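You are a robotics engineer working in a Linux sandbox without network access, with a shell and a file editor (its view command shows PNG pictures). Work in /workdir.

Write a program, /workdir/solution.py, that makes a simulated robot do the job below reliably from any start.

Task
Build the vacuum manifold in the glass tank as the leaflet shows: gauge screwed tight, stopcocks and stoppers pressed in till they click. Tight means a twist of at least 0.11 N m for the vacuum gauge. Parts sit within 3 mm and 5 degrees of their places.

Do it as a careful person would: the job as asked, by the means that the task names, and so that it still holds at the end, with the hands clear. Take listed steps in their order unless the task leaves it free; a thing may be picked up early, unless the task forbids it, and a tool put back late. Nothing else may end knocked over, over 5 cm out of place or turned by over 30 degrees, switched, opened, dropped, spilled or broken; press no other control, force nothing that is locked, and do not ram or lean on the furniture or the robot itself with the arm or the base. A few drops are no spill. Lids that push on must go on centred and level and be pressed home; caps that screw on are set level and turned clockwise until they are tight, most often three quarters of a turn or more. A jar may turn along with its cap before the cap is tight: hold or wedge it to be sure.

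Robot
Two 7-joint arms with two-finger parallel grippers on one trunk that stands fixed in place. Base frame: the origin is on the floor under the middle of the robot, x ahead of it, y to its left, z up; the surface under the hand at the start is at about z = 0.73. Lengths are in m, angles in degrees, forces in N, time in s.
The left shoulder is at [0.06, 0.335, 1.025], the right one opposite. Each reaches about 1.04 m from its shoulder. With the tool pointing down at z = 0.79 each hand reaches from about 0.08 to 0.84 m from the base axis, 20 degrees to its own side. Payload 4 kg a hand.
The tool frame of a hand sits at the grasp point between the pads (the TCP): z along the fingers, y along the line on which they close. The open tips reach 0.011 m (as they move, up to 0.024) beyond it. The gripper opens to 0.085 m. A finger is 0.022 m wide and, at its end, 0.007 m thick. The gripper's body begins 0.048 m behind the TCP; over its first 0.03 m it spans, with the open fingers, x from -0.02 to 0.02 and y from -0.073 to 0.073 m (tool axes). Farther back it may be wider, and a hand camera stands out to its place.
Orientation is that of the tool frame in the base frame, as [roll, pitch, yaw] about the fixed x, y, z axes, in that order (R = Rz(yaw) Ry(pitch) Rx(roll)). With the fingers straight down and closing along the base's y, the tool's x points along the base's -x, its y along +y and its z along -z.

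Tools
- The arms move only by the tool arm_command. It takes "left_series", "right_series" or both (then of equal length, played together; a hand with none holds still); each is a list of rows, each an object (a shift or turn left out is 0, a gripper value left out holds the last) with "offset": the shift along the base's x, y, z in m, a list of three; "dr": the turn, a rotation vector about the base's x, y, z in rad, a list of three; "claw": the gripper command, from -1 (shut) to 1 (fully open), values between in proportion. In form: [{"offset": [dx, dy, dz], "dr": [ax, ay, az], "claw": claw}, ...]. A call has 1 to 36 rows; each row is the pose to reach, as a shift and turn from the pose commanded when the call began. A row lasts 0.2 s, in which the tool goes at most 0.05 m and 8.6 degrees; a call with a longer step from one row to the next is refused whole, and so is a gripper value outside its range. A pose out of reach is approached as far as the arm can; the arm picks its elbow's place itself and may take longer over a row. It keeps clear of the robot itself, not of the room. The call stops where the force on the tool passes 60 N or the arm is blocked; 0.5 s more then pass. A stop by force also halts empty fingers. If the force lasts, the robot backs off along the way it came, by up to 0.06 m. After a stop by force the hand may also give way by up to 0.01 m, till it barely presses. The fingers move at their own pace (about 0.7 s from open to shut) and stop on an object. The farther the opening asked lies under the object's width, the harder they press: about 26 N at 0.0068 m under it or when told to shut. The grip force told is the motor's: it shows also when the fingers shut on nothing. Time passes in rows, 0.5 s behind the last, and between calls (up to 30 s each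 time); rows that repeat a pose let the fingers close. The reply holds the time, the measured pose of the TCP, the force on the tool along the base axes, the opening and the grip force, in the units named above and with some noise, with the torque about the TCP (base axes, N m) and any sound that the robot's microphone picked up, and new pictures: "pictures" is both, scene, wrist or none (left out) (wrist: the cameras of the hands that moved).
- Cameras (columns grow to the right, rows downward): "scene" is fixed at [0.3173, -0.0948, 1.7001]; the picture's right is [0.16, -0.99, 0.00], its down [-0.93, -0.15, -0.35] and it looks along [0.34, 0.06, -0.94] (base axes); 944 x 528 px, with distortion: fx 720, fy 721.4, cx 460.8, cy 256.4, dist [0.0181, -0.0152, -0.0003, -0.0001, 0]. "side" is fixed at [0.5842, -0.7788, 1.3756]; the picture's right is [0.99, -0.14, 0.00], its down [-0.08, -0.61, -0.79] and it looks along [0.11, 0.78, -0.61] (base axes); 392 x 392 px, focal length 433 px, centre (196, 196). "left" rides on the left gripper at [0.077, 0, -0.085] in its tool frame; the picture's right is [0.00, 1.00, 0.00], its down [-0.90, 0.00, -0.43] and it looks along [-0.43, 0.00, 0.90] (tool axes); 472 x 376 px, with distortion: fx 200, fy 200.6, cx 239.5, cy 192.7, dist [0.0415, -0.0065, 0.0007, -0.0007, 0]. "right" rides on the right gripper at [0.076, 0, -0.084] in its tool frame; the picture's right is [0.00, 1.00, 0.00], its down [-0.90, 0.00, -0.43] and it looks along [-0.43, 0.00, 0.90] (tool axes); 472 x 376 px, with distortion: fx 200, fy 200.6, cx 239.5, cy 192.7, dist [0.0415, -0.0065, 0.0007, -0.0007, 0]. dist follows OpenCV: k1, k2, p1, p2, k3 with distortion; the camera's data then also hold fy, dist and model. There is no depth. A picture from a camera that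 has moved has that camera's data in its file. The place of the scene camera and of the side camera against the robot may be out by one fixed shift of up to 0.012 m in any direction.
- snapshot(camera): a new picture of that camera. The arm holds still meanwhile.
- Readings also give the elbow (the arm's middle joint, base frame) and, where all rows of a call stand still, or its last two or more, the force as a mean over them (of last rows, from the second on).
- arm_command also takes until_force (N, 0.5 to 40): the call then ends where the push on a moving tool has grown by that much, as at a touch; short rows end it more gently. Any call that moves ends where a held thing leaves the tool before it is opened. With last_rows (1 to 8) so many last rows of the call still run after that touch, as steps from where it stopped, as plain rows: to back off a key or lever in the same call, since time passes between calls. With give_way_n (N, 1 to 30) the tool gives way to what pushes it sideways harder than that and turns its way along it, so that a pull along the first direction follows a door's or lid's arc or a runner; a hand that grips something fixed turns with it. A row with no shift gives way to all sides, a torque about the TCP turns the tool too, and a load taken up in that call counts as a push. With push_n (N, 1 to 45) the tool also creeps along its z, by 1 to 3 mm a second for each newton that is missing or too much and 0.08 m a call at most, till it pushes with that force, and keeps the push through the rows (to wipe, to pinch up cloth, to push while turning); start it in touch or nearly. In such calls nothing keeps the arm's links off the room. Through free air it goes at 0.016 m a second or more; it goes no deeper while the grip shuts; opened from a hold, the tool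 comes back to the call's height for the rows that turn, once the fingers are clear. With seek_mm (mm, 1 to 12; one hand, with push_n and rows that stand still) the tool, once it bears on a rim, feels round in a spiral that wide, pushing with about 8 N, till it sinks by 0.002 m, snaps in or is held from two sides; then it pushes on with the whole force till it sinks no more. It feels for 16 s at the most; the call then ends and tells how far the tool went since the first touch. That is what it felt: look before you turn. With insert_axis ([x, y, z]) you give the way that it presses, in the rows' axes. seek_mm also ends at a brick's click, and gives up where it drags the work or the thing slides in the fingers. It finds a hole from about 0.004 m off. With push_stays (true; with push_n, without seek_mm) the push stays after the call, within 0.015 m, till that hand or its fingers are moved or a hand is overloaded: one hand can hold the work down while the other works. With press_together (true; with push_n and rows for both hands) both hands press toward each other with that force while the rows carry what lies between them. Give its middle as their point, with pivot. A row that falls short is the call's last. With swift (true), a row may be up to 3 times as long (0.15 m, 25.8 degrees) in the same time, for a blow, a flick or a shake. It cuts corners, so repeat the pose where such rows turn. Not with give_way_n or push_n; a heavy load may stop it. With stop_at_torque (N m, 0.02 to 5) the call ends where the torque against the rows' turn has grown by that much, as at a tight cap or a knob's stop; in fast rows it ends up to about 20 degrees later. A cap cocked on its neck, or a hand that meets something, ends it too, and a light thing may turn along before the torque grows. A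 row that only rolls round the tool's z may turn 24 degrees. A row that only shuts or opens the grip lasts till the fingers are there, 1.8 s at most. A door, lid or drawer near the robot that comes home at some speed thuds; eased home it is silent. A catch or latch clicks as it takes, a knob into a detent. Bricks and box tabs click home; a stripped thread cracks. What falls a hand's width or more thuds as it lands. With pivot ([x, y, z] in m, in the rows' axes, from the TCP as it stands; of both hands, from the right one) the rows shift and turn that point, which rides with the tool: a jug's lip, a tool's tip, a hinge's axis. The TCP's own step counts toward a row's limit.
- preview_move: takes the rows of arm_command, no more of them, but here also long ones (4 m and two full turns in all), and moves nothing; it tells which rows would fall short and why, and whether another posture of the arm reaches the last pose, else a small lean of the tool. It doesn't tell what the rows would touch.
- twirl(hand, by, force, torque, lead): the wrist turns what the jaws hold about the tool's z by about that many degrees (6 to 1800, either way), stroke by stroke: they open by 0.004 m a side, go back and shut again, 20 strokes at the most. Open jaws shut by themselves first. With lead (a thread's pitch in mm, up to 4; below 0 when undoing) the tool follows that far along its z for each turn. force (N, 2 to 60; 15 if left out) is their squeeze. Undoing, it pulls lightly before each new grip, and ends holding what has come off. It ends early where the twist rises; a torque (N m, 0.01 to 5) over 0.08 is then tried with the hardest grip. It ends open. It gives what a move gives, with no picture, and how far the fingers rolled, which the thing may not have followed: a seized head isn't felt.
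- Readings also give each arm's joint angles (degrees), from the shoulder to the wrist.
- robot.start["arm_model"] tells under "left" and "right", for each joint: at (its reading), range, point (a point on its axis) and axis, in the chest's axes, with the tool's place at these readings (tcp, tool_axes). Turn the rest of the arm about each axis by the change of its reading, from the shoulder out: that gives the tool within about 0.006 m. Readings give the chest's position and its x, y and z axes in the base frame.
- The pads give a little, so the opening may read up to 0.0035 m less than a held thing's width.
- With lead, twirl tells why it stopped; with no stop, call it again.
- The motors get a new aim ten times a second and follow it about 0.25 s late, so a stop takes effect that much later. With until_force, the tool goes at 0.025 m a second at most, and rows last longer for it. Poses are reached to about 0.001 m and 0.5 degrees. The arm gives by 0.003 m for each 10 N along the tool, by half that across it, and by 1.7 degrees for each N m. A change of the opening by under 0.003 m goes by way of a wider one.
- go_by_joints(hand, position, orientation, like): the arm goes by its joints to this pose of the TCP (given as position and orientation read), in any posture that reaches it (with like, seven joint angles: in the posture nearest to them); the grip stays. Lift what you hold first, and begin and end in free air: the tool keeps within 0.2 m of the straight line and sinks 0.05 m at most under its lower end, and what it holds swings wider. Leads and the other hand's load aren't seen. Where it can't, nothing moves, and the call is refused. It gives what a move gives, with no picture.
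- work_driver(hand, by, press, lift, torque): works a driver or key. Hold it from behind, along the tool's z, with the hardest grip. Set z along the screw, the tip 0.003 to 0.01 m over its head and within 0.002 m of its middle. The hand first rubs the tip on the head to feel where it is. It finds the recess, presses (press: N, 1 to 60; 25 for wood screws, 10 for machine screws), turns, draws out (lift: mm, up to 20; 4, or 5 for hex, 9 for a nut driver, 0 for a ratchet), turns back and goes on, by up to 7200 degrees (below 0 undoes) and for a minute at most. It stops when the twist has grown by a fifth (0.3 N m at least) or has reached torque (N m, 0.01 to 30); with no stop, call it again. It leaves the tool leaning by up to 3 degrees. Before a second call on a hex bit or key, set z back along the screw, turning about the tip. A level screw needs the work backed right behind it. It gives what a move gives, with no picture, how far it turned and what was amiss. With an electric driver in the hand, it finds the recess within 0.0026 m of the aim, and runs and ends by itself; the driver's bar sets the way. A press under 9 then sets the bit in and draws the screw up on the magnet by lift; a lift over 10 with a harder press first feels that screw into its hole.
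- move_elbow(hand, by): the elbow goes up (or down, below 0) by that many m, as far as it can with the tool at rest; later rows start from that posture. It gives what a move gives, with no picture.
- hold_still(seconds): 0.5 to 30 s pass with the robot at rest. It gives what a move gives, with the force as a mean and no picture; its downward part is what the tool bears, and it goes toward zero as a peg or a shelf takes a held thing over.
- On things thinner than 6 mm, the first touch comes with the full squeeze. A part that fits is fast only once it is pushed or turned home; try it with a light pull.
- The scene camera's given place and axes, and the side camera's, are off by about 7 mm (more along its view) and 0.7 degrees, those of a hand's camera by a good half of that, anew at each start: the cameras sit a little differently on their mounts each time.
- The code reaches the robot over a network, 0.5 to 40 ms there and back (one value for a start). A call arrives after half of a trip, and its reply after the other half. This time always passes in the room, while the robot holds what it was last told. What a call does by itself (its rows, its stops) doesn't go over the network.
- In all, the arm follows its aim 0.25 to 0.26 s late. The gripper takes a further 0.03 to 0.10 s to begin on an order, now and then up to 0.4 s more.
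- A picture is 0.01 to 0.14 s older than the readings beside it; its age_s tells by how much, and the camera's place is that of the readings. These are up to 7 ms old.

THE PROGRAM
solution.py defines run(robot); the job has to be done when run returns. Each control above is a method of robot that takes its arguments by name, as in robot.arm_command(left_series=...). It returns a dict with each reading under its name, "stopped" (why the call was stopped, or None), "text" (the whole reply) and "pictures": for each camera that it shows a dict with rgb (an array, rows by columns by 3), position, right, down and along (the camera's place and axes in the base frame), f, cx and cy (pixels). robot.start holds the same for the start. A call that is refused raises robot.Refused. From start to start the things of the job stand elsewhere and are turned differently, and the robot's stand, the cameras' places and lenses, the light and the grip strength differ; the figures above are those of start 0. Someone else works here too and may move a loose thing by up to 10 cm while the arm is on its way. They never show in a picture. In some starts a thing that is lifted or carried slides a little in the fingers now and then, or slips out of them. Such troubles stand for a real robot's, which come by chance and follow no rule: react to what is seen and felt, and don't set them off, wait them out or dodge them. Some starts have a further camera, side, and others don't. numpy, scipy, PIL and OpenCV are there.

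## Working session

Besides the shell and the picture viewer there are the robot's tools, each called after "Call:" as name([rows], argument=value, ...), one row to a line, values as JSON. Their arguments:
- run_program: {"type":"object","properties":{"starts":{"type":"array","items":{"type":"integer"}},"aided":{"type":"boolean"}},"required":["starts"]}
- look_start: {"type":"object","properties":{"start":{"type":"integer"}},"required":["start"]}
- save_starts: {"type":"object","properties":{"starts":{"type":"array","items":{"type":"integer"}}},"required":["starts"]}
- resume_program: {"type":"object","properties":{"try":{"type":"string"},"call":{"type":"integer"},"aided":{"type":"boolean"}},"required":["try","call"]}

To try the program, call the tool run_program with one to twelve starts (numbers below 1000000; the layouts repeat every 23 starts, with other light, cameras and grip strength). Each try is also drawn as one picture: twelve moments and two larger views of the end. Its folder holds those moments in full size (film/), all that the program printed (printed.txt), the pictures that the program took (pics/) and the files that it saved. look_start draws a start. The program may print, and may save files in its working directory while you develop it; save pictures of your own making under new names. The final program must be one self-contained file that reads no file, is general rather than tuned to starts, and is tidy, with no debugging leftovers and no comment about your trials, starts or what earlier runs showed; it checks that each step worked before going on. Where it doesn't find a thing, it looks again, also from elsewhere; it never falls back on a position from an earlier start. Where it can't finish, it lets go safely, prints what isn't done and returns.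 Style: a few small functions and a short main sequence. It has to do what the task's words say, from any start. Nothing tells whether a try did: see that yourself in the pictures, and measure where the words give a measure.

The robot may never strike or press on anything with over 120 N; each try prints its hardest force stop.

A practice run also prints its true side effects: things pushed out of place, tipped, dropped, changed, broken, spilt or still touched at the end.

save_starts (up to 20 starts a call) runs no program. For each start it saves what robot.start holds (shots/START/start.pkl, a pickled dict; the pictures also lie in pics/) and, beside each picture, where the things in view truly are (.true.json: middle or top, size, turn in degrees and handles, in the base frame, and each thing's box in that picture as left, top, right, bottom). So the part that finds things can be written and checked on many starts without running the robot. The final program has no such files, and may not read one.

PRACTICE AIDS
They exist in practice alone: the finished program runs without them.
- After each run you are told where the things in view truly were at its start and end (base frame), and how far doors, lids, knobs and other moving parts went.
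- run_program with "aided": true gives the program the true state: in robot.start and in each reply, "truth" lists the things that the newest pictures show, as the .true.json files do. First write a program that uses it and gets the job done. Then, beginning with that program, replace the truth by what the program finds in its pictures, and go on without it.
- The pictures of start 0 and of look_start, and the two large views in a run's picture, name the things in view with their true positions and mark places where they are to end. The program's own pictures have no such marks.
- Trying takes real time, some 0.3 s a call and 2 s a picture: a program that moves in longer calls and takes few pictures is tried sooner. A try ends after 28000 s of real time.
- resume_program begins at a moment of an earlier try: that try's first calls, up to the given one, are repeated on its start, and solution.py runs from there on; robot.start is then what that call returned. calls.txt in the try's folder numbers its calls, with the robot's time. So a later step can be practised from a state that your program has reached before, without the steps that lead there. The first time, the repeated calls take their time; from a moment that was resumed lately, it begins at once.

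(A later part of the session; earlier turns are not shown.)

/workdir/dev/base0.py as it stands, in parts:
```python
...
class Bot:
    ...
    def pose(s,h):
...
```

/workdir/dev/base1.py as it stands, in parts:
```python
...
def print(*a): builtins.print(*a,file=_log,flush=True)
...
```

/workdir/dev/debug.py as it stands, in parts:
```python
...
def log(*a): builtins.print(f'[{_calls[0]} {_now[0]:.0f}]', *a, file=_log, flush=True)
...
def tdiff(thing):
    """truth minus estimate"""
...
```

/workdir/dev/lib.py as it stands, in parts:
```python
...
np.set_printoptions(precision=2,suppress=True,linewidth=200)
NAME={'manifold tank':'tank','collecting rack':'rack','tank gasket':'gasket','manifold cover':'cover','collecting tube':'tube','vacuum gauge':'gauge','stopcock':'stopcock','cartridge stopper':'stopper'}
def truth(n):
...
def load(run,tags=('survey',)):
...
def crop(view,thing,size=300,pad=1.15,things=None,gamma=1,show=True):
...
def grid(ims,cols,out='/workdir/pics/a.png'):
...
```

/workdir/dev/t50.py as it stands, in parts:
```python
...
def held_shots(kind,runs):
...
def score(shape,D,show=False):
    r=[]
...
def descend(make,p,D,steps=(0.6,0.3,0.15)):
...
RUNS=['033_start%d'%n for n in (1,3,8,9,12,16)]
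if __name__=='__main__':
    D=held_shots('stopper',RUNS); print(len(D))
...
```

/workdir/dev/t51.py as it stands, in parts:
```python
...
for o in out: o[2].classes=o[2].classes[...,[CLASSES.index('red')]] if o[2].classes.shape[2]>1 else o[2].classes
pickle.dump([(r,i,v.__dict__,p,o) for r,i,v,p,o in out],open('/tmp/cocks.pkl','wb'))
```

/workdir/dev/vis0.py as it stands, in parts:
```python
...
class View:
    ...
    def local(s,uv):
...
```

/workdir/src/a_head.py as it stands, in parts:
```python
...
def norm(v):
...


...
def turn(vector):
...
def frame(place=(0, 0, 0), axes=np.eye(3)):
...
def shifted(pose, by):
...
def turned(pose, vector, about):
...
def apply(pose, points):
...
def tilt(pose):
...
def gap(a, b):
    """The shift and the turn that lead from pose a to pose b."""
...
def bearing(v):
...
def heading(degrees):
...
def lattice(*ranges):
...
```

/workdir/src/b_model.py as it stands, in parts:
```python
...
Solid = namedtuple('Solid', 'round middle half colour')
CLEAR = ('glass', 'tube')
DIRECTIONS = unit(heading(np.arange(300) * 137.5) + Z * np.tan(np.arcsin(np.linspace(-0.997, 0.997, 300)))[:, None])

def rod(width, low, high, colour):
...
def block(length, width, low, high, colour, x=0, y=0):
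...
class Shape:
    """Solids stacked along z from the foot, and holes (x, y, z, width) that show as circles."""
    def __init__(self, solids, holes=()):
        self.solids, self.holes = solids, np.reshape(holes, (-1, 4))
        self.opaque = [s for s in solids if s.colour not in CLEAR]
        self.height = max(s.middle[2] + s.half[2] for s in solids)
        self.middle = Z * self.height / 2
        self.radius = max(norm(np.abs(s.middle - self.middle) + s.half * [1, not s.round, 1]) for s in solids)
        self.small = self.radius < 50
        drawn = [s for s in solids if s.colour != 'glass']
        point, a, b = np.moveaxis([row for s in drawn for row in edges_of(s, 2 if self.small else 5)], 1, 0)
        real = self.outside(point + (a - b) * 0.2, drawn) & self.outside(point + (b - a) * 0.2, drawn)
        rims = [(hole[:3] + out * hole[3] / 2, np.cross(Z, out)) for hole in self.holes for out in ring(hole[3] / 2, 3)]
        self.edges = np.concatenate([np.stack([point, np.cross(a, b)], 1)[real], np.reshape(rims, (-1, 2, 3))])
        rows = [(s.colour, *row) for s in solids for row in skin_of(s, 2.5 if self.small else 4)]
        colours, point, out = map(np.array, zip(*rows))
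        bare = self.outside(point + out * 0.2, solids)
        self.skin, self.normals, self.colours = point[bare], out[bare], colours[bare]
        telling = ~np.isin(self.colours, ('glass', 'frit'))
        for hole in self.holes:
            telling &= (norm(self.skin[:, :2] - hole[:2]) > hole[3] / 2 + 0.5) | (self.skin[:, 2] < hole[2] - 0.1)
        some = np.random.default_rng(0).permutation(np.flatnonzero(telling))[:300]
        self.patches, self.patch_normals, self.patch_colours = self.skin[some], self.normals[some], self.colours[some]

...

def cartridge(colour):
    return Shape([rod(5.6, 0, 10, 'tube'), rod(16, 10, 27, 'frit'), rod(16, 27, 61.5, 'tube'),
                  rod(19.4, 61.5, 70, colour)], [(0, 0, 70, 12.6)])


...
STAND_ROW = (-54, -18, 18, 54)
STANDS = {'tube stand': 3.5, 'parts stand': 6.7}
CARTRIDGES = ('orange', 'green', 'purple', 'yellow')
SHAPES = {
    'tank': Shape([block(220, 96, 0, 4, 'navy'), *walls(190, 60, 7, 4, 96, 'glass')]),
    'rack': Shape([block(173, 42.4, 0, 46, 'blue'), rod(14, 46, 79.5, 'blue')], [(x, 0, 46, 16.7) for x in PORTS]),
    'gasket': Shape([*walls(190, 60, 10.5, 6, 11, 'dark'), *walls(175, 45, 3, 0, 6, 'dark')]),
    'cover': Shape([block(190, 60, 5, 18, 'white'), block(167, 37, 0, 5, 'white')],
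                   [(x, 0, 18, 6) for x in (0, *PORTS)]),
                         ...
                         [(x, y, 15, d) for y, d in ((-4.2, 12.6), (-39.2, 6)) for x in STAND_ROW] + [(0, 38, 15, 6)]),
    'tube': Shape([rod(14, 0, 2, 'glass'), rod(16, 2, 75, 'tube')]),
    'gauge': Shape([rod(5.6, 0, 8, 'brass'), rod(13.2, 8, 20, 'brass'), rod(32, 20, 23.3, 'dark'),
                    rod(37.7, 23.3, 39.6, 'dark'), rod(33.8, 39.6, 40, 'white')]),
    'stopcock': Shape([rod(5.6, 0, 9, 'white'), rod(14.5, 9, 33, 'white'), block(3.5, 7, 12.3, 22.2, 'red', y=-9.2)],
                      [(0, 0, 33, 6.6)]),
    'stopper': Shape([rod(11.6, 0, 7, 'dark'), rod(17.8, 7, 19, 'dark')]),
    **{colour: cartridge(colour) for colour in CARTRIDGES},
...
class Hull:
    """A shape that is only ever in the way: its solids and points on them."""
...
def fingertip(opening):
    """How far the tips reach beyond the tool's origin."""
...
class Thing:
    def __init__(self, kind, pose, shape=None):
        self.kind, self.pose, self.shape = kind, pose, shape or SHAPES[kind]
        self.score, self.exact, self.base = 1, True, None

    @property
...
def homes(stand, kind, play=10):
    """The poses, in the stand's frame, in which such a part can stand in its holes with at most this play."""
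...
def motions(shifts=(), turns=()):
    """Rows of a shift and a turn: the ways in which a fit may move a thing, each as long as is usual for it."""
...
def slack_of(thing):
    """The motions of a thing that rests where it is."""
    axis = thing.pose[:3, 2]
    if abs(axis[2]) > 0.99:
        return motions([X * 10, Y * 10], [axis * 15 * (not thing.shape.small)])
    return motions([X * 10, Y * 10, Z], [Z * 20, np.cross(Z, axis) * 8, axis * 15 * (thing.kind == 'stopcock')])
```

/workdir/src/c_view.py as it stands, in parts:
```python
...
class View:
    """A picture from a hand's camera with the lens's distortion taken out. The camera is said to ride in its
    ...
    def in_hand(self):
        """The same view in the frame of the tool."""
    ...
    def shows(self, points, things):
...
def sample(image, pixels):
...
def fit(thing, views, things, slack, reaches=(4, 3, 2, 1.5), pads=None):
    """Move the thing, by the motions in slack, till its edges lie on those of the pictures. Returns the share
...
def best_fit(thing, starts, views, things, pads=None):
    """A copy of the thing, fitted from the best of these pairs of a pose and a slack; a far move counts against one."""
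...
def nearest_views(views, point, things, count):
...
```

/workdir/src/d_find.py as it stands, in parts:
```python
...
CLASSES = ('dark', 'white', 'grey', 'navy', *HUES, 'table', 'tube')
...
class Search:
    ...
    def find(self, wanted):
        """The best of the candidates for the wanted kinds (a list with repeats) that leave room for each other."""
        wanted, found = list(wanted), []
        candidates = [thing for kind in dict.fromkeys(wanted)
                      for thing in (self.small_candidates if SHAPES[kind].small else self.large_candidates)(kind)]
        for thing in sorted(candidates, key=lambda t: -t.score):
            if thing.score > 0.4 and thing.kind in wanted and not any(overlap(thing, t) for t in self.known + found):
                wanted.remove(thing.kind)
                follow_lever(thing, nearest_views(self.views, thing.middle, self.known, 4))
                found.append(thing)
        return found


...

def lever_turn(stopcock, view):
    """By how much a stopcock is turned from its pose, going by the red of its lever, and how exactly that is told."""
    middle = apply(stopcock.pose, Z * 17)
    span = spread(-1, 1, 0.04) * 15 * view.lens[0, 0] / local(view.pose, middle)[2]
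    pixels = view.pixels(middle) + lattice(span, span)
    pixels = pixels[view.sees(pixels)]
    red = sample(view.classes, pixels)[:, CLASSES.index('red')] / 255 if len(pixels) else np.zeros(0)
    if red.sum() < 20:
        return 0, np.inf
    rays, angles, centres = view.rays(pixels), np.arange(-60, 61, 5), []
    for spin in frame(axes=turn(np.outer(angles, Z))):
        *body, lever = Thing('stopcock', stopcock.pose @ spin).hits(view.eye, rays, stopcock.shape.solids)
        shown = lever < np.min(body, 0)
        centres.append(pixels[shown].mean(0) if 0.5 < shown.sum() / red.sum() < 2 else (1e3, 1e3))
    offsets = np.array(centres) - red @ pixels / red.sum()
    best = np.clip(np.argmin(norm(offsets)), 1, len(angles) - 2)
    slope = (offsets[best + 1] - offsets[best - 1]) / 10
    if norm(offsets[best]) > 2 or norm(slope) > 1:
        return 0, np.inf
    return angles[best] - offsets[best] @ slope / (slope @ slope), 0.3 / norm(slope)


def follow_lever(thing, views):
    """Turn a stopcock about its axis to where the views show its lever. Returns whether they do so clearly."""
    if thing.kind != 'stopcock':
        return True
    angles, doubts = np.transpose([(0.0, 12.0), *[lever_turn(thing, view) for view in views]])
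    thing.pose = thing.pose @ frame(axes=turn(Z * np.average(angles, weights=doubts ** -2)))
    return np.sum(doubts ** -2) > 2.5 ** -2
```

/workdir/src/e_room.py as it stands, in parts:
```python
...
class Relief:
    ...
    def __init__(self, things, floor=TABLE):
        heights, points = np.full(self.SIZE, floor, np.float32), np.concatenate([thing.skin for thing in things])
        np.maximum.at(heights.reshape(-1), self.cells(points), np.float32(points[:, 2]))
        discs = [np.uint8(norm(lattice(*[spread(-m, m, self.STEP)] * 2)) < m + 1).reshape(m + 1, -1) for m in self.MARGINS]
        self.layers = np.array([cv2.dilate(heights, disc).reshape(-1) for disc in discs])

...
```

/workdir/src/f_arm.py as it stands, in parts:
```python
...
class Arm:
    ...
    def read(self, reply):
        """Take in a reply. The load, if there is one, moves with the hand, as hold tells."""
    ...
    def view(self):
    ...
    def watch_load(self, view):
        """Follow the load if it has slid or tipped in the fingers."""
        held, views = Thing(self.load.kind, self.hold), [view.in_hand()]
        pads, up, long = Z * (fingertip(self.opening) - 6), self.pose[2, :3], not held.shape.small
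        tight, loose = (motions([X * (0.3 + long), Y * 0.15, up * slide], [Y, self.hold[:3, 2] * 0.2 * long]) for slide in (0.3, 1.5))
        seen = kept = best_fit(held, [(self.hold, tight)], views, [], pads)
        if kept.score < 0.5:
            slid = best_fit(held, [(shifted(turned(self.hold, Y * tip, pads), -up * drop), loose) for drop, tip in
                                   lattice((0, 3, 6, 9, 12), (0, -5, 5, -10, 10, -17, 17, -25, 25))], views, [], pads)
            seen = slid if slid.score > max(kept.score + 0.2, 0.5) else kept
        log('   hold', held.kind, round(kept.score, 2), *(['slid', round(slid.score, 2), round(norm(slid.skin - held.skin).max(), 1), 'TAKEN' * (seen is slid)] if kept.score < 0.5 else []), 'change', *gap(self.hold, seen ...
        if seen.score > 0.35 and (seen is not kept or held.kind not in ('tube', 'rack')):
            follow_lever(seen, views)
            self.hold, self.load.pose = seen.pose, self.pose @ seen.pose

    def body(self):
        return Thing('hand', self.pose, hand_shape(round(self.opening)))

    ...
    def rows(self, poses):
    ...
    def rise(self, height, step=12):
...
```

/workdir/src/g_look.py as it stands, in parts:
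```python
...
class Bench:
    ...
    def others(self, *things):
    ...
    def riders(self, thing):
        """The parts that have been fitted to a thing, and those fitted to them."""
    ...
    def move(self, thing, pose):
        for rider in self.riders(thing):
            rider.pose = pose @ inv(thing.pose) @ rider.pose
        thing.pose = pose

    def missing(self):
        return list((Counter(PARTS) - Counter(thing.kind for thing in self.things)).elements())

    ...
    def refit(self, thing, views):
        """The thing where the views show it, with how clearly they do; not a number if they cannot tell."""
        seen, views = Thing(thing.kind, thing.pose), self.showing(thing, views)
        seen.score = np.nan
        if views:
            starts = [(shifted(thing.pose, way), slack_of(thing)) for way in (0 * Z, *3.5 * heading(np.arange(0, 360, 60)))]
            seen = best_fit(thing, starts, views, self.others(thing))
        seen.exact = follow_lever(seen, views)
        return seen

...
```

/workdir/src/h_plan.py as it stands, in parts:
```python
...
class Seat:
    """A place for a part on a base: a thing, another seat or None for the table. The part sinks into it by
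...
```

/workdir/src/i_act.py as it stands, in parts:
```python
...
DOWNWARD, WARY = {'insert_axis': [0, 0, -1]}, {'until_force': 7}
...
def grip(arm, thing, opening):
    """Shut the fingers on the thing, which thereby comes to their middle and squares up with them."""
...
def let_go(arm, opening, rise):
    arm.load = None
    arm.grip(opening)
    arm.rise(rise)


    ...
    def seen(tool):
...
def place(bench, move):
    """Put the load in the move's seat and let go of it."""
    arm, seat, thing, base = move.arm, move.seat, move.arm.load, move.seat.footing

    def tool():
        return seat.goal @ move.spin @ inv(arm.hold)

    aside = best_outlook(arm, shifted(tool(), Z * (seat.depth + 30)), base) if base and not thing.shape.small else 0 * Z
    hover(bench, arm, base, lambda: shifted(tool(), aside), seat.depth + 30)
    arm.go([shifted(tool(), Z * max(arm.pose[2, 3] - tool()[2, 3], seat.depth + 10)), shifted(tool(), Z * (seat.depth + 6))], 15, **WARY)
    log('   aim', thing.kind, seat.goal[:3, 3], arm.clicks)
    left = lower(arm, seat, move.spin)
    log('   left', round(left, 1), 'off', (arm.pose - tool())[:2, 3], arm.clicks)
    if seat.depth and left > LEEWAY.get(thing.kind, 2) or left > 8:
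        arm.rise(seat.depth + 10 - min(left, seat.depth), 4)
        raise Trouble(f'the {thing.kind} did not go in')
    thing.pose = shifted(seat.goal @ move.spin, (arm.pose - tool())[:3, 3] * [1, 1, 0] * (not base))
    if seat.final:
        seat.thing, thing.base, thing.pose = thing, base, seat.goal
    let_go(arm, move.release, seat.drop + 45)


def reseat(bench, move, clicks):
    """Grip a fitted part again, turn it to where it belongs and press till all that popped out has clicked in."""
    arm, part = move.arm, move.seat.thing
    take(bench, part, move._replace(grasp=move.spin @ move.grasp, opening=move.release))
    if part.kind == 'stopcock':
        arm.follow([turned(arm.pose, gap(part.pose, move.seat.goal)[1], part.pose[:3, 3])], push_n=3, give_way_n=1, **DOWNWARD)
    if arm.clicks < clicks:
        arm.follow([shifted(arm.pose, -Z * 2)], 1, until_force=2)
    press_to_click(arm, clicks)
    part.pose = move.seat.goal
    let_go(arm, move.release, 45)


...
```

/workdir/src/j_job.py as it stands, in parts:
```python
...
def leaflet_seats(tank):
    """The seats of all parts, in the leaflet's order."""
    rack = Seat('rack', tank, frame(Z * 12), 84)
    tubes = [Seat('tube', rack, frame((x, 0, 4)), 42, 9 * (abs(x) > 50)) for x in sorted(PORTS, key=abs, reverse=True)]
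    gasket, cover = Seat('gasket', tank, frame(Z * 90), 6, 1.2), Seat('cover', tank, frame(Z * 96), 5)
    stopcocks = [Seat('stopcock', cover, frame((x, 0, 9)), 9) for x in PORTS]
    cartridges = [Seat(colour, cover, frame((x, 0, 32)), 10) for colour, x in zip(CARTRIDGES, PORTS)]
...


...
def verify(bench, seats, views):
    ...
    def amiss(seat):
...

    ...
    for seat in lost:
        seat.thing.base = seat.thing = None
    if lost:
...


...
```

```bash
cd /workdir/dev; cat > t52.py <<'E'
from lib import *
def data():
    D=[]
    for r,i,d,p,o in pickle.load(open('/tmp/cocks.pkl','rb')):
        v=View.__new__(View); v.__dict__=d; v.classes=np.repeat(v.classes,len(CLASSES),2)
        D.append((r,i,v,p,[Thing(*x) for x in o]))
    return D
def yaw(a,b): return gap(a,b)[1][2]
if __name__=='__main__':
    D=data(); rows=[]; ims=[]
    for r,i,v,p,o in D:
        e=local(p,v.eye); az=(bearing(e)+90+180)%360-180; el=np.degrees(np.arcsin(e[2]/norm(e))); res=[]
        for d in (-5,5):
            t=Thing('stopcock',p@frame(axes=turn(Z*d))); s=fit(t,[v],o,slack_of(t)); a,doubt=lever_turn(t,v); res.append(a+d if doubt<99 else np.nan)
        rows.append((abs(az),f'{r} {i} z{p[2,3]:.0f} az{az:.0f} el{el:.0f} d{norm(e):.0f} s{s:.2f} err {res[0]:.1f} {res[1]:.1f} doubt {doubt:.1f} pos {gap(p,t.pose)[0][:2].round(1)}'))
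    for _,l in sorted(rows): print(l)
E
python3 t52.py
```

```text
12 58 z730 az-0 el63 d168 s0.60 err -4.9 2.5 doubt 1.3 pos [ 0.4 -0.2]
12 60 z836 az1 el65 d180 s0.69 err -3.5 3.4 doubt 1.4 pos [ 0.  -0.6]
t3 70 z836 az-2 el51 d201 s0.61 err -5.1 4.8 doubt 1.0 pos [-1.7  0. ]
t9 51 z730 az4 el51 d201 s0.75 err 0.7 2.3 doubt 1.1 pos [ 0.4 -0.1]
12 22 z730 az-5 el47 d196 s0.60 err -2.9 -1.0 doubt 1.0 pos [0.5 0.2]
t3 80 z730 az-7 el86 d178 s0.82 err -1.8 -1.3 doubt 1.4 pos [-0.5  0.1]
12 71 z836 az9 el67 d170 s0.61 err 0.8 2.2 doubt 1.1 pos [ 0.4 -0.3]
t3 65 z836 az-10 el66 d184 s0.77 err -5.9 2.9 doubt 1.4 pos [-0.9  1. ]
t3 78 z730 az-10 el74 d179 s0.74 err -1.2 -0.8 doubt 1.3 pos [-0.3  0.2]
t1 24 z736 az12 el55 d181 s0.60 err -5.0 1.3 doubt 1.5 pos [0.2 0.1]
t3 63 z834 az-13 el65 d182 s0.68 err -3.8 2.2 doubt 1.4 pos [0.2 0.6]
t1 21 z730 az14 el51 d168 s0.67 err -2.0 1.5 doubt 1.2 pos [-0.6  0.2]
t1 20 z730 az17 el61 d205 s0.68 err -2.8 0.9 doubt 1.7 pos [-0.3  0.1]
t3 61 z836 az-17 el66 d183 s0.58 err -2.2 0.8 doubt 1.5 pos [-0.3 -0. ]
12 129 z836 az-17 el72 d165 s0.55 err -2.6 6.5 doubt 1.2 pos [-0.2 -0.7]
t3 67 z836 az-21 el65 d182 s0.65 err -1.3 1.9 doubt 1.4 pos [-0.7 -0.1]
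12 75 z736 az-22 el71 d186 s0.60 err -0.9 -0.2 doubt 1.4 pos [-0.4 -0.3]
t3 96 z836 az25 el39 d166 s0.62 err -3.5 -0.2 doubt 1.4 pos [-0.6 -1.7]
t3 98 z836 az25 el40 d165 s0.68 err -5.3 1.1 doubt 1.3 pos [-0.1 -1.1]
t3 66 z836 az-30 el63 d175 s0.73 err -1.3 0.8 doubt 1.4 pos [-0.9  0.6]
t3 62 z836 az-30 el64 d173 s0.77 err 0.2 4.1 doubt 1.3 pos [-0.5  0.3]
t3 97 z836 az30 el39 d166 s0.67 err -1.6 1.6 doubt 1.4 pos [-0.7 -1.5]
t3 64 z834 az-30 el64 d177 s0.71 err -0.5 2.0 doubt 1.5 pos [0.5 0.2]
12 72 z730 az-30 el69 d175 s0.56 err -1.9 -0.2 doubt 1.4 pos [ 0.3 -0. ]
t3 93 z736 az31 el47 d188 s0.66 err -0.5 1.3 doubt 1.6 pos [ 0.6 -0.1]
t3 94 z736 az31 el38 d161 s0.56 err -1.4 2.9 doubt 1.4 pos [ 1.  -0.2]
t3 59 z730 az-33 el63 d169 s0.66 err -3.8 -2.6 doubt 1.3 pos [ 0.3 -0.4]
t3 92 z736 az-38 el89 d207 s0.72 err 0.2 0.2 doubt 1.5 pos [ 0.4 -0.1]
t3 89 z730 az-40 el89 d187 s0.61 err 0.4 0.7 doubt 1.4 pos [-0.3  0.4]
t1 23 z730 az-43 el58 d173 s0.57 err 0.2 1.2 doubt 1.3 pos [ 0.  -0.1]
t1 24 z730 az-44 el60 d180 s0.62 err 0.4 1.2 doubt 1.4 pos [-0.1 -0.2]
t9 67 z836 az48 el67 d180 s0.81 err 1.8 2.5 doubt 1.4 pos [-0.2  0.4]
t9 78 z836 az62 el65 d182 s0.79 err 1.2 2.1 doubt 1.6 pos [-0.3  0.2]
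t9 74 z836 az-62 el62 d172 s0.71 err 0.2 0.4 doubt 0.8 pos [-0.2 -0.9]
t9 75 z730 az62 el65 d179 s0.80 err 0.7 1.6 doubt 1.5 pos [ 0.1 -0.2]
12 77 z736 az63 el70 d171 s0.63 err 2.0 2.4 doubt 1.4 pos [-0.3 -0.5]
t9 79 z836 az65 el67 d196 s0.81 err 1.3 2.2 doubt 1.7 pos [-0.2  0.2]
12 76 z836 az-67 el73 d166 s0.76 err 0.3 0.2 doubt 0.9 pos [ 0.2 -0.4]
12 79 z836 az67 el72 d188 s0.83 err 3.3 4.1 doubt 1.5 pos [0.  0.3]
t9 69 z836 az67 el67 d184 s0.79 err 2.8 3.1 doubt 1.6 pos [0.2 0.4]
t9 77 z836 az69 el67 d194 s0.81 err 0.2 0.9 doubt 1.7 pos [-0.2  0.4]
12 125 z836 az71 el35 d157 s0.60 err -3.1 -0.7 doubt 2.1 pos [0.8 1.2]
12 93 z836 az75 el60 d100 s0.59 err 4.5 6.2 doubt 0.5 pos [ 0.1 -0.4]
t3 76 z836 az77 el59 d205 s0.89 err 1.6 2.4 doubt 2.3 pos [-0.1 -0.9]
t9 83 z836 az78 el69 d200 s0.89 err nan nan doubt inf pos [-0.2  0.4]
t9 85 z836 az79 el69 d196 s0.90 err nan nan doubt inf pos [-0.2  0.3]
t9 84 z836 az81 el67 d186 s0.92 err nan nan doubt inf pos [-0.2  0.6]
t9 71 z836 az88 el67 d182 s0.85 err 2.6 3.4 doubt 1.6 pos [-0.2 -0.2]
t9 46 z730 az-88 el51 d209 s0.75 err -0.5 0.5 doubt 1.7 pos [ 0.2 -0.2]
t9 65 z730 az89 el64 d165 s0.82 err -1.1 -0.4 doubt 1.6 pos [-0.3  0. ]
t9 68 z836 az91 el65 d170 s0.75 err 1.7 2.2 doubt 1.4 pos [-0.7  0.5]
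12 66 z836 az91 el58 d202 s0.88 err 2.3 3.6 doubt 1.9 pos [-0.1  0.4]
12 64 z836 az92 el58 d204 s0.84 err 3.5 3.9 doubt 2.0 pos [-0.   0.3]
t9 73 z836 az93 el67 d182 s0.88 err 1.5 1.7 doubt 1.6 pos [-0.4 -0.5]
t9 70 z836 az93 el65 d169 s0.69 err 2.2 3.9 doubt 1.5 pos [-0.1  0.3]
16 93 z730 az94 el80 d207 s0.80 err -0.5 0.3 doubt 1.2 pos [-0.4  0.3]
t9 72 z836 az94 el65 d169 s0.86 err 1.5 1.9 doubt 1.5 pos [-0.4  0.1]
12 65 z836 az95 el55 d190 s0.88 err 1.5 2.9 doubt 1.9 pos [-0.   0.3]
t9 65 z730 az-95 el51 d191 s0.79 err -1.4 -0.5 doubt 1.1 pos [ 0.5 -0.1]
16 129 z730 az97 el81 d208 s0.75 err -0.6 0.0 doubt 1.2 pos [-0.2  0.5]
16 141 z730 az98 el82 d208 s0.72 err -0.3 0.2 doubt 1.2 pos [-0.1  0.1]
t3 40 z730 az-100 el46 d169 s0.68 err -2.9 -1.2 doubt 1.5 pos [ 0.2 -0.6]
16 153 z730 az104 el78 d208 s0.73 err 0.4 1.2 doubt 1.2 pos [-0.2  0.2]
16 165 z730 az107 el81 d208 s0.75 err -0.5 0.2 doubt 1.1 pos [-0.3  0.4]
16 81 z730 az108 el81 d205 s0.80 err -0.2 0.4 doubt 1.1 pos [-0.4  0.5]
16 189 z730 az113 el78 d211 s0.77 err -0.0 1.2 doubt 1.1 pos [-0.4  0.2]
16 105 z730 az114 el80 d209 s0.77 err -0.9 -0.3 doubt 1.0 pos [-0.2  0.3]
16 177 z730 az115 el79 d208 s0.80 err -0.3 0.3 doubt 1.1 pos [-0.4  0. ]
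16 117 z730 az118 el80 d206 s0.78 err -0.8 0.5 doubt 1.0 pos [-0.4  0. ]
16 49 z730 az120 el84 d205 s0.69 err -1.0 -0.2 doubt 0.9 pos [-0.9 -0.3]
12 128 z836 az122 el50 d150 s0.50 err -2.0 2.8 doubt 1.7 pos [-1.   0.3]
t9 48 z730 az-133 el45 d207 s0.87 err -1.2 -0.2 doubt 1.5 pos [ 1.2 -0.3]
12 68 z730 az-139 el65 d180 s0.82 err nan nan doubt inf pos [ 0.  -0.1]
12 45 z730 az-156 el54 d158 s0.80 err nan nan doubt inf pos [-0.3 -0.5]
16 94 z730 az-157 el73 d214 s0.96 err nan nan doubt inf pos [-0.1  0.2]
16 190 z730 az-159 el73 d213 s0.99 err nan nan doubt inf pos [0.1 0.2]
16 166 z730 az-160 el73 d213 s0.92 err nan nan doubt inf pos [-0.4 -0.1]
16 106 z730 az-160 el74 d213 s0.93 err nan nan doubt inf pos [-0.3  0.1]
16 142 z730 az-161 el73 d214 s0.95 err nan nan doubt inf pos [-0.   0.2]
```

```bash
cd /workdir/dev; cat > t53.py <<'E'
from t52 import *
import t50
D=data()
for d in D:
    if d[3][2,3]>800: d[3][2,3]=835.2
    elif d[3][2,3]<733: d[3][2,3]=730
H=[h for h in t50.held_shots('stopcock',t50.RUNS) if (h[0],h[1]) not in (('t3',60),('t9',66))]
SL=motions([X*10,Y*10],[Z*15])
def mk(d,z0,z1,hole,w,tip,l0,l1): return Shape([rod(5.6,0,z0,'white'),rod(d,z0,z1,'white'),block(w,tip-5.7,l0,l1,'red',y=-(tip+5.7)/2)],[(0,0,z1,hole)])
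def ev(shape):
    r=[]
    for _,i,v,p,o in D:
        t=Thing('stopcock',p,shape); s=fit(t,[v],o,SL,(2,1.5,1.5)); r.append((s,yaw(p,t.pose)))
    q=[]
    for run,i,v,k,h,op in H:
        t=Thing(k,h,shape); pads,up=Z*(fingertip(op)-6),v.tool[2,:3]
        q.append(fit(t,[v.in_hand()],[],motions([X*.3,Y*.15,up*.3],[Y,h[:3,2]*5]),pads=pads))
    r=np.array(r); return r[:,0].mean(),np.mean(q),np.sqrt(np.mean(np.minimum(r[:,1]**2,25)))
if __name__=='__main__':
    p=np.array([14.5,9,33,6.6,3.5,12.7,12.3,22.2]); f=lambda p:(lambda a,b,c:a+b/3-c/10)(*ev(mk(*p)))
    best=f(p); print(ev(mk(*p)))
    for st in (0.7,0.5,0.3,0.2):
        for j in range(len(p)):
            for s in (st,-st):
                q=p.copy(); q[j]+=s; v=f(q)
                if v>best: p,best=q,v; break
        print(p,ev(mk(*p)),flush=True)
E
time python3 t53.py
```

```text
(np.float64(0.8315365503456694), np.float64(0.6864638325598366), np.float64(1.4438662129133424))
[14.5  9.  33.   6.6  3.5 12.7 11.6 22.2] (np.float64(0.8317229390889932), np.float64(0.6990848214053658), np.float64(1.2904730305087495))
[14.5  9.  33.   6.6  3.5 12.7 11.6 22.2] (np.float64(0.8317229390889932), np.float64(0.6990848214053658), np.float64(1.2904730305087495))
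[14.5  9.  33.   6.6  3.5 12.7 11.6 22.2] (np.float64(0.8317229390889932), np.float64(0.6990848214053658), np.float64(1.2904730305087495))
[14.5  9.  33.   6.6  3.5 12.7 11.8 22.2] (np.float64(0.8321163880455112), np.float64(0.7074370701789692), np.float64(1.318988706872995))
real	0m24.505s
user	0m24.392s
sys	0m0.746s
```

```bash
cd /workdir/dev; cat > t54.py <<'E'
from t53 import *
SHAPES['stopcock']=S=mk(14.5,9,33,6.6,3.5,12.7,11.8,22.2)
body=Shape(S.solids[:2],S.holes)
def cent(t,v):
    a,d=lever_turn(t,v)
    if d<99: t.pose=t.pose@frame(axes=turn(Z*a))
    return d
def P1(t,v,o):
    b=Thing('stopcock',t.pose,body); fit(b,[v],o+[Thing('',t.pose,Hull(S.solids[2:],[4]))],slack_of(t)); t.pose=b.pose; cent(t,v)
def P2(t,v,o): P1(t,v,o); fit(t,[v],o,SL,(2,1.5,1.5))
def P3(t,v,o): fit(t,[v],o,slack_of(t)); cent(t,v); fit(t,[v],o,SL,(2,1.5,1.5))
def P4(t,v,o): fit(t,[v],o,SL); cent(t,v); fit(t,[v],o,SL,(2,1.5,1.5))
def P5(t,v,o):
    fit(t,[v],o,slack_of(t))
    for _ in range(3): cent(t,v); fit(t,[v],o,slack_of(t),(2,1.5))
    cent(t,v)
def P6(t,v,o): P3(t,v,o); cent(t,v)
for P in (P1,P2,P3,P4,P5,P6):
    E=[]
    for r,i,v,p,o in D:
        e=local(p,v.eye); az=(bearing(e)+90+180)%360-180
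        if abs(az)>125: continue
        res=[]
        for d in (-12,-5,5,12):
            t=Thing('stopcock',shifted(p,heading(d*77+i*31)*0.8)@frame(axes=turn(Z*d))); P(t,v,o); res.append(yaw(p,t.pose))
        E.append((abs(az),*res))
    E=np.array(E)
    print(P.__name__,*[f'az<{b}: rms {np.sqrt(np.mean(e**2)):.1f} p90 {np.percentile(abs(e),90):.1f} max {abs(e).max():.1f} |' for a,b in ((0,25),(25,55),(55,125)) for e in [E[(E[:,0]>=a)&(E[:,0]<b),1:]]])
E
time python3 t54.py
```

```text
P1 az<25: rms 1.3 p90 1.9 max 3.4 | az<55: rms 1.2 p90 1.9 max 3.0 | az<125: rms 3.1 p90 3.3 max 12.0 |
P2 az<25: rms 1.0 p90 1.6 max 2.3 | az<55: rms 0.9 p90 1.6 max 1.7 | az<125: rms 2.8 p90 1.6 max 15.7 |
P3 az<25: rms 2.1 p90 1.8 max 14.1 | az<55: rms 0.9 p90 1.5 max 1.8 | az<125: rms 2.5 p90 1.4 max 14.5 |
P4 az<25: rms 1.1 p90 1.6 max 2.3 | az<55: rms 0.9 p90 1.5 max 1.7 | az<125: rms 3.3 p90 1.8 max 30.2 |
P5 az<25: rms 5.6 p90 7.3 max 28.9 | az<55: rms 2.4 p90 3.7 max 5.8 | az<125: rms 3.1 p90 5.0 max 12.0 |
P6 az<25: rms 1.7 p90 2.1 max 9.5 | az<55: rms 1.4 p90 2.9 max 3.1 | az<125: rms 2.7 p90 2.9 max 14.5 |
real	1m15.965s
user	1m16.151s
sys	0m0.524s
```

```bash
cd /workdir; python3 - <<'E'
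import re
p='src/b_model.py'; s=open(p).read()
s=s.replace("""CLEAR = ('glass', 'tube')
""","""UNSEEN = ('glass', 'bevel')
CLEAR = (*UNSEEN, 'tube')
""")
s=s.replace("drawn = [s for s in solids if s.colour != 'glass']","drawn = [s for s in solids if s.colour not in UNSEEN]")
s=s.replace("telling = ~np.isin(self.colours, ('glass', 'frit'))","telling = ~np.isin(self.colours, (*UNSEEN, 'frit'))")
s=s.replace("rod(14, 0, 2, 'glass')","rod(14, 0, 2, 'bevel')")
s=s.replace("block(3.5, 7, 12.3, 22.2, 'red', y=-9.2)","block(3.5, 7, 11.8, 22.2, 'red', y=-9.2)")
s=s.replace("""    'stopper': Shape([rod(11.6, 0, 7, 'dark'), rod(17.8, 7, 19, 'dark')]),""","""    'stopper': Shape([rod(10.4, 0, 1.3, 'bevel'), rod(11, 1.3, 8.2, 'dark'), rod(16, 7, 8.2, 'bevel'), rod(17.7, 8.2, 18.6, 'dark')]),""")
s=s.replace("""    axis = thing.pose[:3, 2]
    if abs(axis[2]) > 0.99:
        return motions([X * 10, Y * 10], [axis * 15 * (not thing.shape.small)])
    return motions([X * 10, Y * 10, Z], [Z * 20, np.cross(Z, axis) * 8, axis * 15 * (thing.kind == 'stopcock')])""","""    axis = thing.pose[:3, 2]
    spin = axis * 15 * (thing.kind == 'stopcock' or not thing.shape.small)
    if abs(axis[2]) > 0.99:
        return motions([X * 10, Y * 10], [spin])
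    return motions([X * 10, Y * 10, Z], [Z * 20, np.cross(Z, axis) * 8, spin])""")
open(p,'w').write(s)
E
cd dev; python3 - <<'E'
from t50 import *
for k in ('stopper','cartridge','gauge','tube','rack','gasket','cover'):
    D=held_shots(k,RUNS); r=np.concatenate([score(SHAPES[d[3]],[d]) for d in D]); print(k,len(D),np.sort(r[:,0]).round(2),r[:,1:].mean(0))
ims=[]
for k in ('cartridge','gauge'):
  for run,i,v,k,h,op in held_shots(k,RUNS)[:5]:
    t=Thing(k,h); a=crop(v.in_hand(),t,280,1.1,gamma=1,show=True); cv2.putText(a,f'{run} {i} {180-tilt(h):.0f}',(3,15),0,0.5,(0,0,255),1); ims+= [a]
grid(ims,5)
print([p[2,3] for p in homes(Thing('parts stand',frame()),'stopper')])
E
```

```text
stopper 19 [0.6  0.63 0.67 0.68 0.71 0.76 0.76 0.77 0.78 0.79 0.79 0.82 0.86 0.86 0.87 0.87 0.87 0.91 0.91] [-0.06  0.   -0.01 -0.09]
cartridge 12 [0.44 0.53 0.59 0.63 0.63 0.63 0.66 0.72 0.72 0.76 0.77 0.85] [-0.31 -0.    0.05 -0.41]
gauge 3 [0.82 0.89 0.95] [-0.15 -0.01  0.17  0.09]
tube 25 [0.27 0.37 0.38 0.43 0.51 0.52 0.54 0.54 0.57 0.59 0.61 0.66 0.73 0.74 0.74 0.76 0.79 0.79 0.79 0.79 0.8  0.81 0.81 0.82 0.82] [-0.81 -0.   -0.07 -0.61]
rack 6 [0.63 0.68 0.73 0.74 0.75 0.79] [-0.72  0.01  0.23 -0.67]
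gasket 22 [0.66 0.69 0.71 0.74 0.77 0.77 0.79 0.79 0.79 0.8  0.8  0.81 0.81 0.81 0.81 0.81 0.82 0.82 0.82 0.83 0.84 0.84] [-0.08 -0.04 -0.02 -0.17]
cover 15 [0.62 0.7  0.71 0.77 0.77 0.8  0.81 0.81 0.82 0.82 0.83 0.84 0.85 0.89 0.92] [-0.13 -0.09  0.18 -0.23]
[np.float64(8.0), np.float64(8.0), np.float64(8.0), np.float64(8.0)]
```

View /workdir/pics/a.png

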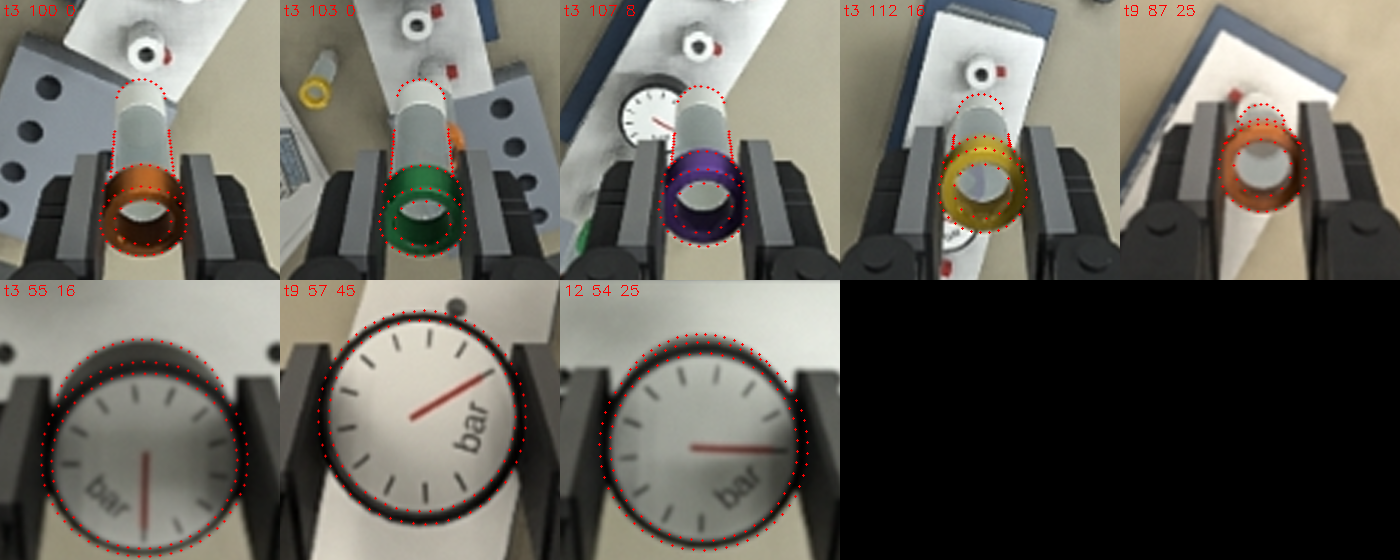

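```bash
cd /workdir/dev; python3 - <<'E'
from t50 import *
D=held_shots('cartridge',RUNS)
mk=lambda f0,f1,d,c0,c1,cd,h:Shape([rod(5.6,0,f0,'tube'),rod(d,f0,f1,'frit'),rod(d,f1,c0,'tube'),rod(cd,c0,c1,'orange')],[(0,0,c1,h)])
p=descend(mk,(10,27,16,61.5,70,19.4,12.6),D,(1.5,0.7,0.3)); r=score(mk(*p),D); print(np.sort(r[:,0]),r.mean(0))
D=held_shots('tube',RUNS)
mk=lambda f0,d,t:Shape([rod(14,0,f0,'bevel'),rod(d,f0,t,'tube')])
p=descend(mk,(2,16,75),D,(1.5,0.7,0.3)); r=score(mk(*p),D); print(np.sort(r[:,0]),r.mean(0))
E
```

```text
[10.  27.  16.  61.5 70.  19.4 12.6] 0.565785819489211
[11.5 27.  16.  61.5 70.  19.4 12.6] 0.6329071542386171
[11.5 27.7 16.  61.5 70.  19.4 12.6] 0.6399166754068182
[11.2 27.7 16.  61.5 69.7 19.1 12.3] 0.6618360406539563
[0.51 0.56 0.59 0.6  0.63 0.64 0.65 0.7  0.73 0.76 0.82 0.87] [ 0.67  0.01 -0.01  0.03 -0.08]
[ 2. 16. 75.] 0.4028482480388346
[ 5. 16. 75.] 0.5941512641258515
[ 4.3 16.  75. ] 0.6161149996990108
[ 4.6 16.  75.3] 0.637891757278602
[0.27 0.34 0.35 0.43 0.47 0.5  0.57 0.58 0.59 0.62 0.62 0.63 0.69 0.72 0.72 0.74 0.76 0.77 0.78 0.8  0.8  0.81 0.82 0.82 0.82] [ 0.64 -0.    0.   -0.01  0.  ]
```

```bash
cd /workdir; python3 - <<'E'
def sub(p,a,b,n=1):
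    p='src/'+p; s=open(p).read(); assert s.count(a)>=1,(p,a); open(p,'w').write(s.replace(a,b))
sub('b_model.py',"""    return Shape([rod(5.6, 0, 10, 'tube'), rod(16, 10, 27, 'frit'), rod(16, 27, 61.5, 'tube'),
                  rod(19.4, 61.5, 70, colour)], [(0, 0, 70, 12.6)])""","""    return Shape([rod(5.6, 0, 11.2, 'tube'), rod(14, 10, 11.2, 'bevel'), rod(16, 11.2, 27.5, 'frit'),
                  rod(16, 27.5, 61.5, 'tube'), rod(19.2, 61.5, 69.8, colour)], [(0, 0, 69.8, 12.4)])""")
sub('b_model.py',"rod(14, 0, 2, 'bevel'), rod(16, 2, 75, 'tube')","rod(12, 0, 4.5, 'bevel'), rod(16, 4.5, 75, 'tube')")
sub('b_model.py',"""        self.score, self.exact, self.base = 1, True, None
""","""        self.score, self.exact, self.seat = 1, True, None

    @property
    def base(self):
        \"\"\"The thing that this one has been fitted to.\"\"\"
        return self.seat and self.seat.footing
""")
sub('e_room.py',"""        discs = [np""","""        heights = cv2.morphologyEx(heights, cv2.MORPH_CLOSE, np.ones((3, 3)))
        discs = [np""")
# lever
sub('d_find.py',"""def follow_lever(thing, views):
    \"\"\"Turn a stopcock about its axis to where the views show its lever. Returns whether they do so clearly.\"\"\"
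    if thing.kind != 'stopcock':
        return True
    angles, doubts = np.transpose([(0.0, 12.0), *[lever_turn(thing, view) for view in views]])
    thing.pose = thing.pose @ frame(axes=turn(Z * np.average(angles, weights=doubts ** -2)))
    return np.sum(doubts ** -2) > 2.5 ** -2""","""def follow_lever(thing, views, things, slack, pads=None):
    \"\"\"Turn a stopcock about its axis to where the views show its lever, and note whether they do so clearly.\"\"\"
    if thing.kind == 'stopcock':
        angles, doubts = np.transpose([(0.0, 12.0), *[lever_turn(thing, view) for view in views]])
        thing.pose = thing.pose @ frame(axes=turn(Z * np.average(angles, weights=doubts ** -2)))
        thing.exact = np.sum(doubts ** -2) > 2.5 ** -2
        if thing.exact:
            thing.score = max(thing.score, fit(thing, views, things, slack, (2, 1.5, 1.5), pads))""")
sub('d_find.py',"follow_lever(thing, nearest_views(self.views, thing.middle, self.known, 4))","follow_lever(thing, nearest_views(self.views, thing.middle, self.known, 4), self.known, slack_of(thing))")
sub('g_look.py',"""        seen.exact = follow_lever(seen, views)
""","""        follow_lever(seen, views, self.others(thing), slack_of(seen))
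""")
sub('g_look.py',"""        for rider in self.riders(thing):
            rider.pose = pose @ inv(thing.pose) @ rider.pose
        thing.pose = pose
""","""        thing.pose = pose
        for rider in self.riders(thing):
            rider.pose = rider.seat.goal
""")
sub('i_act.py',"seat.thing, thing.base, thing.pose = thing, base, seat.goal","seat.thing, thing.seat, thing.pose = thing, seat, seat.goal")
sub('j_job.py',"seat.thing.base = seat.thing = None","seat.thing.seat = seat.thing = None")
sub('j_job.py',"42, 9 * (abs(x) > 50))","42, 11)")
sub('j_job.py',"""    gasket, cover = Seat('gasket', tank, frame(Z * 90), 6, 1.2), Seat('cover', tank, frame(Z * 96), 5)
""","""    gasket = Seat('gasket', tank, frame(Z * 90), 6, 1.2)
    cover = Seat('cover', gasket, frame(Z * 6), 5)
""")
sub('i_act.py',"""    arm.load = None
    arm.grip(opening)
    arm.rise(rise)""","""    \"\"\"Open the fingers, less far if they meet something, and draw the hand up.\"\"\"
    arm.load = None
    arm.grip(opening)
    if arm.opening < opening - 1.5:
        arm.grip(arm.opening - 2)
    arm.rise(rise)""")
sub('i_act.py',"part.pose[:3, 3])], push_n=3, give_way_n=1, **DOWNWARD)","part.pose[:3, 3])], push_n=3, **DOWNWARD)")
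E
cat dev/p2.py dev/two.sh
```

```text
from p1 import *
import lib
out=[]
def mock_carry(b,t,m):
    t.pose=m.seat.goal@m.spin
    if m.seat.final: m.seat.thing=t; t.pose=m.seat.goal; t.base=m.seat.footing
def mlog(*a):
    if a[0]=='MOVE':
        k=a[1]; rest=a[-1]
        if rest!='seat' or a[5]>7.5: out.append(f"{k[:3]+k[-2:]}{np.int_(a[2][:2])}{'/%d'%a[3] if a[3] else ''}:{a[4][0]}{a[5]:.0f}/{a[7]}"+('' if rest=='seat' else f">{(rest[0] or 'table')[:5]}{rest[2] or ''}"))
    if a[0]=='TROUBLE': out.append('!'+str(a[1]))
lib.carry=mock_carry; lib.log=mlog; lib.feasible=lambda *a:True; lib.screw_in=lambda b,g:out.append('screw%s%d/%d'%((lambda a,p:(a.hand[0],len(p),180-tilt(p[0])))(*strokes(b,g))))
Bench.look_for=lambda s,d=():None; Bench.inspect=lambda s,t:None
def scene(n):
    b=bench_of(n)
    if n==19: b.things.append(Thing('stopcock',frame((727,121,737.5),turn(Z*12)@turn(Y*-88)@turn(Z*0))))
    return b
if __name__=='__main__':
  for n in map(int,sys.argv[1:]):
    b=scene(n); t0=time.time(); out.clear(); seats=leaflet_seats(b.the('tank'))
    try:
        clear_the_way(b,seats); out.append('|')
        for seat in seats:
            try: persist(b,fill,seat,seats,tries=1)
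            except Trouble as e:
                t=[t for t in b.loose() if t.kind==seat.kind]
                if t: t=t[0]
                else: t=Thing(seat.kind,seat.goal); b.things.append(t)
                t.pose=seat.goal; t.base=seat.footing; seat.thing=t
    except Trouble as e: out.append(str(e))
    print(n,f'{time.time()-t0:.0f}s',*out,flush=True)
cd /workdir/dev; S=$1; shift; L=("$@"); h=$(( (${#L[@]}+1)/2 )); export OMP_NUM_THREADS=1 OPENBLAS_NUM_THREADS=1
(python3 $S "${L[@]:0:$h}" > /tmp/a.txt 2>&1 &  python3 $S "${L[@]:$h}" > /tmp/b.txt 2>&1; wait); cat /tmp/a.txt /tmp/b.txt | sed 's/array//g; s/np.float64//g; s/\[ /[/g; s/  */ /g' | cut -c1-600
```

```bash
cd /workdir; python3 - <<'E'
p='src/d_find.py'; s=open(p).read()
i=s.index("\n\ndef lever_turn")
s=s[:i].rstrip('\n')+'''


def lever_match(stopcock, view, things, angles):
    """For each of these turns of a stopcock, by how many pixels the red outweighs the rest where its lever would be."""
    middle = apply(stopcock.pose, Z * 17)
    far = local(view.pose, middle)[2]
    span = np.arange(-16, 17, 0.6) * view.lens[0, 0] / far
    pixels = view.pixels(middle) + lattice(span, span)
    rays = view.rays(pixels)
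    red = sample(view.classes, pixels)[:, CLASSES.index('red')] / 255
    worth = (red - 0.35) * view.shows(view.eye + rays * (norm(middle - view.eye) - 12), things) * (span[1] - span[0]) ** 2
    hits = [Thing('stopcock', stopcock.pose @ spin).hits(view.eye, rays, stopcock.shape.solids)
            for spin in frame(axes=turn(np.outer(angles, Z)))]
    return np.array([worth @ (lever < np.min(body, 0)) for *body, lever in hits])


def follow_lever(thing, views, things, slack, pads=None):
    """Turn a stopcock about its axis to where the views show its lever, and note whether they do so clearly."""
    if thing.kind == 'stopcock':
        angles = np.arange(-72, 73, 4)
        match = sum(lever_match(thing, view, things, angles) for view in views) - np.abs(angles) / 20
        best = angles[np.argmax(match)]
        thing.exact = match.max() > max(match[np.abs(angles - best) > 15].max(), 0) + 8
        if thing.exact:
            thing.pose = thing.pose @ frame(axes=turn(Z * best))
            thing.score = max(thing.score, fit(thing, views, things, slack, (2, 1.5, 1.5), pads))
'''
open(p,'w').write(s)
p='src/f_arm.py'; s=open(p).read()
a=s.index("        tight, loose = ("); b=s.index("    def body(self)")
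s=s[:a]+'''        spin = self.hold[:3, 2] * (5 if held.kind == 'stopcock' else 0.2 * long)
        tight, loose = (motions([X * (0.3 + long), Y * 0.15, up * slide], [Y, spin]) for slide in (0.3, 1.5))
        seen = kept = best_fit(held, [(self.hold, tight)], views, [], pads)
        follow_lever(kept, views, [], tight, pads)
        if kept.score < 0.5:
            slid = best_fit(held, [(shifted(turned(self.hold, Y * tip, pads), -up * drop), loose) for drop, tip in
                                   lattice((0, 3, 6, 9, 12), (0, -5, 5, -10, 10, -17, 17, -25, 25))], views, [], pads)
            follow_lever(slid, views, [], tight, pads)
            seen = slid if slid.score > max(kept.score + 0.25, 0.55) else kept
        log('   hold', held.kind, round(kept.score, 2), *(['slid', round(slid.score, 2), round(norm(slid.skin - held.skin).max(), 1), 'TAKEN' * (seen is slid)] if kept.score < 0.5 else []), 'change', *gap(self.hold, seen.pose), 'was', tdiff(self.load), 'is', tdiff(Thing(held.kind, self.pose @ seen.pose)))
        if seen.score > 0.35 and (seen is not kept or held.kind not in ('tube', 'rack')):
            self.hold, self.load.pose = seen.pose, self.pose @ seen.pose

'''+s[b:]
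open(p,'w').write(s)
E
cd dev; cat > t55.py <<'E'
from t53 import *
E=[]
for r,i,v,p,o in D:
    e=local(p,v.eye); az=(bearing(e)+90+180)%360-180; res=[]
    for d in (-40,-10,-4,4,10,30):
        t=Thing('stopcock',shifted(p,heading(d*77+i*31)*0.8)@frame(axes=turn(Z*d))); t.score=fit(t,[v],o,slack_of(t)); follow_lever(t,[v],o,slack_of(t)); res.append(yaw(p,t.pose) if t.exact else np.nan)
    E.append((abs(az),*res))
    if np.nanmax(np.abs(res+[0]))>2.7: print(r,i,round(az),np.array(res))
E=np.array(E)
for a,b in ((0,25),(25,55),(55,90),(90,125),(125,180)):
    e=E[(E[:,0]>=a)&(E[:,0]<b),1:]; f=e[~np.isnan(e)]; print(b,len(e),'exact',round(len(f)/e.size,2),*([f'rms {np.sqrt(np.mean(f**2)):.1f} max {abs(f).max():.1f}'] if len(f) else []))
for run,i,v,k,h,op in t50.held_shots('stopcock',t50.RUNS):
    a=Arm.__new__(Arm); a.load=Thing(k,h); a.hold=h; a.opening=op; a.pose=v.tool; import lib; out=[]; lib.log=lambda *x:out.extend(x); a.watch_load(v); print(run,i,*out[2:-4])
E
time python3 t55.py
```

```text
12 128 122 [-5.04 -4.82 -4.67 -4.36 -4.25  2.25]
25 18 exact 1.0 rms 1.1 max 2.3
55 14 exact 0.93 rms 0.9 max 1.7
90 18 exact 0.79 rms 1.0 max 2.3
125 21 exact 0.94 rms 1.3 max 5.0
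180 8 exact 0.12 rms 2.3 max 2.3
t1 22 0.56 change [-0.15 -0.04 -0.1 ] [-0.73  0.01 -2.55]
t3 60 0.35 slid 0.7 3.5 TAKEN change [0.05 0.01 2.41] [ 0.02  0.2  11.58]
t3 70 0.89 change [-0.05 -0.06  0.08] [-0.51 -0.31  3.65]
t3 75 0.77 change [0.1  0.   0.05] [-0.    0.07  0.25]
t3 81 0.82 change [-0.28 -0.   -0.1 ] [ 0.14 -0.25 -0.49]
t3 86 0.61 change [ 0.12 -0.    0.07] [ 0.    0.03 -0.  ]
t3 90 0.6 change [-0.1  -0.01  0.02] [ 0.07  0.11 -0.1 ]
t3 95 0.5 change [-0.19 -0.13 -0.1 ] [-3.59 -0.03 -5.12]
t9 62 0.68 change [-0.29 -0.04 -0.17] [ 0.02 -0.03  5.86]
t9 66 0.86 change [-0.64  0.05 -0.25] [  0.18  -0.51 -41.72]
t9 76 0.93 change [ 0.02  0.01 -0.04] [0.   0.15 0.11]
t9 82 0.62 change [-0.24 -0.01 -0.09] [ 0.31 -0.17 -1.09]
12 23 0.54 change [0.01 0.06 0.12] [ 0.39 -0.17  2.73]
12 59 0.75 change [-0.12 -0.01 -0.04] [-0.  -0.1 -1.7]
12 63 0.62 change [-0.31  0.01 -0.14] [ 0.   -0.21  0.  ]
12 69 0.68 change [ 0.12 -0.01  0.07] [ 0.01  0.03 -0.07]
12 73 0.83 change [-0.15 -0.07 -0.07] [-0.9   0.09  6.41]
12 78 0.95 change [ 0.05 -0.01  0.02] [-0.02  0.07  0.15]
real	0m29.781s
user	0m30.258s
sys	0m0.776s
```

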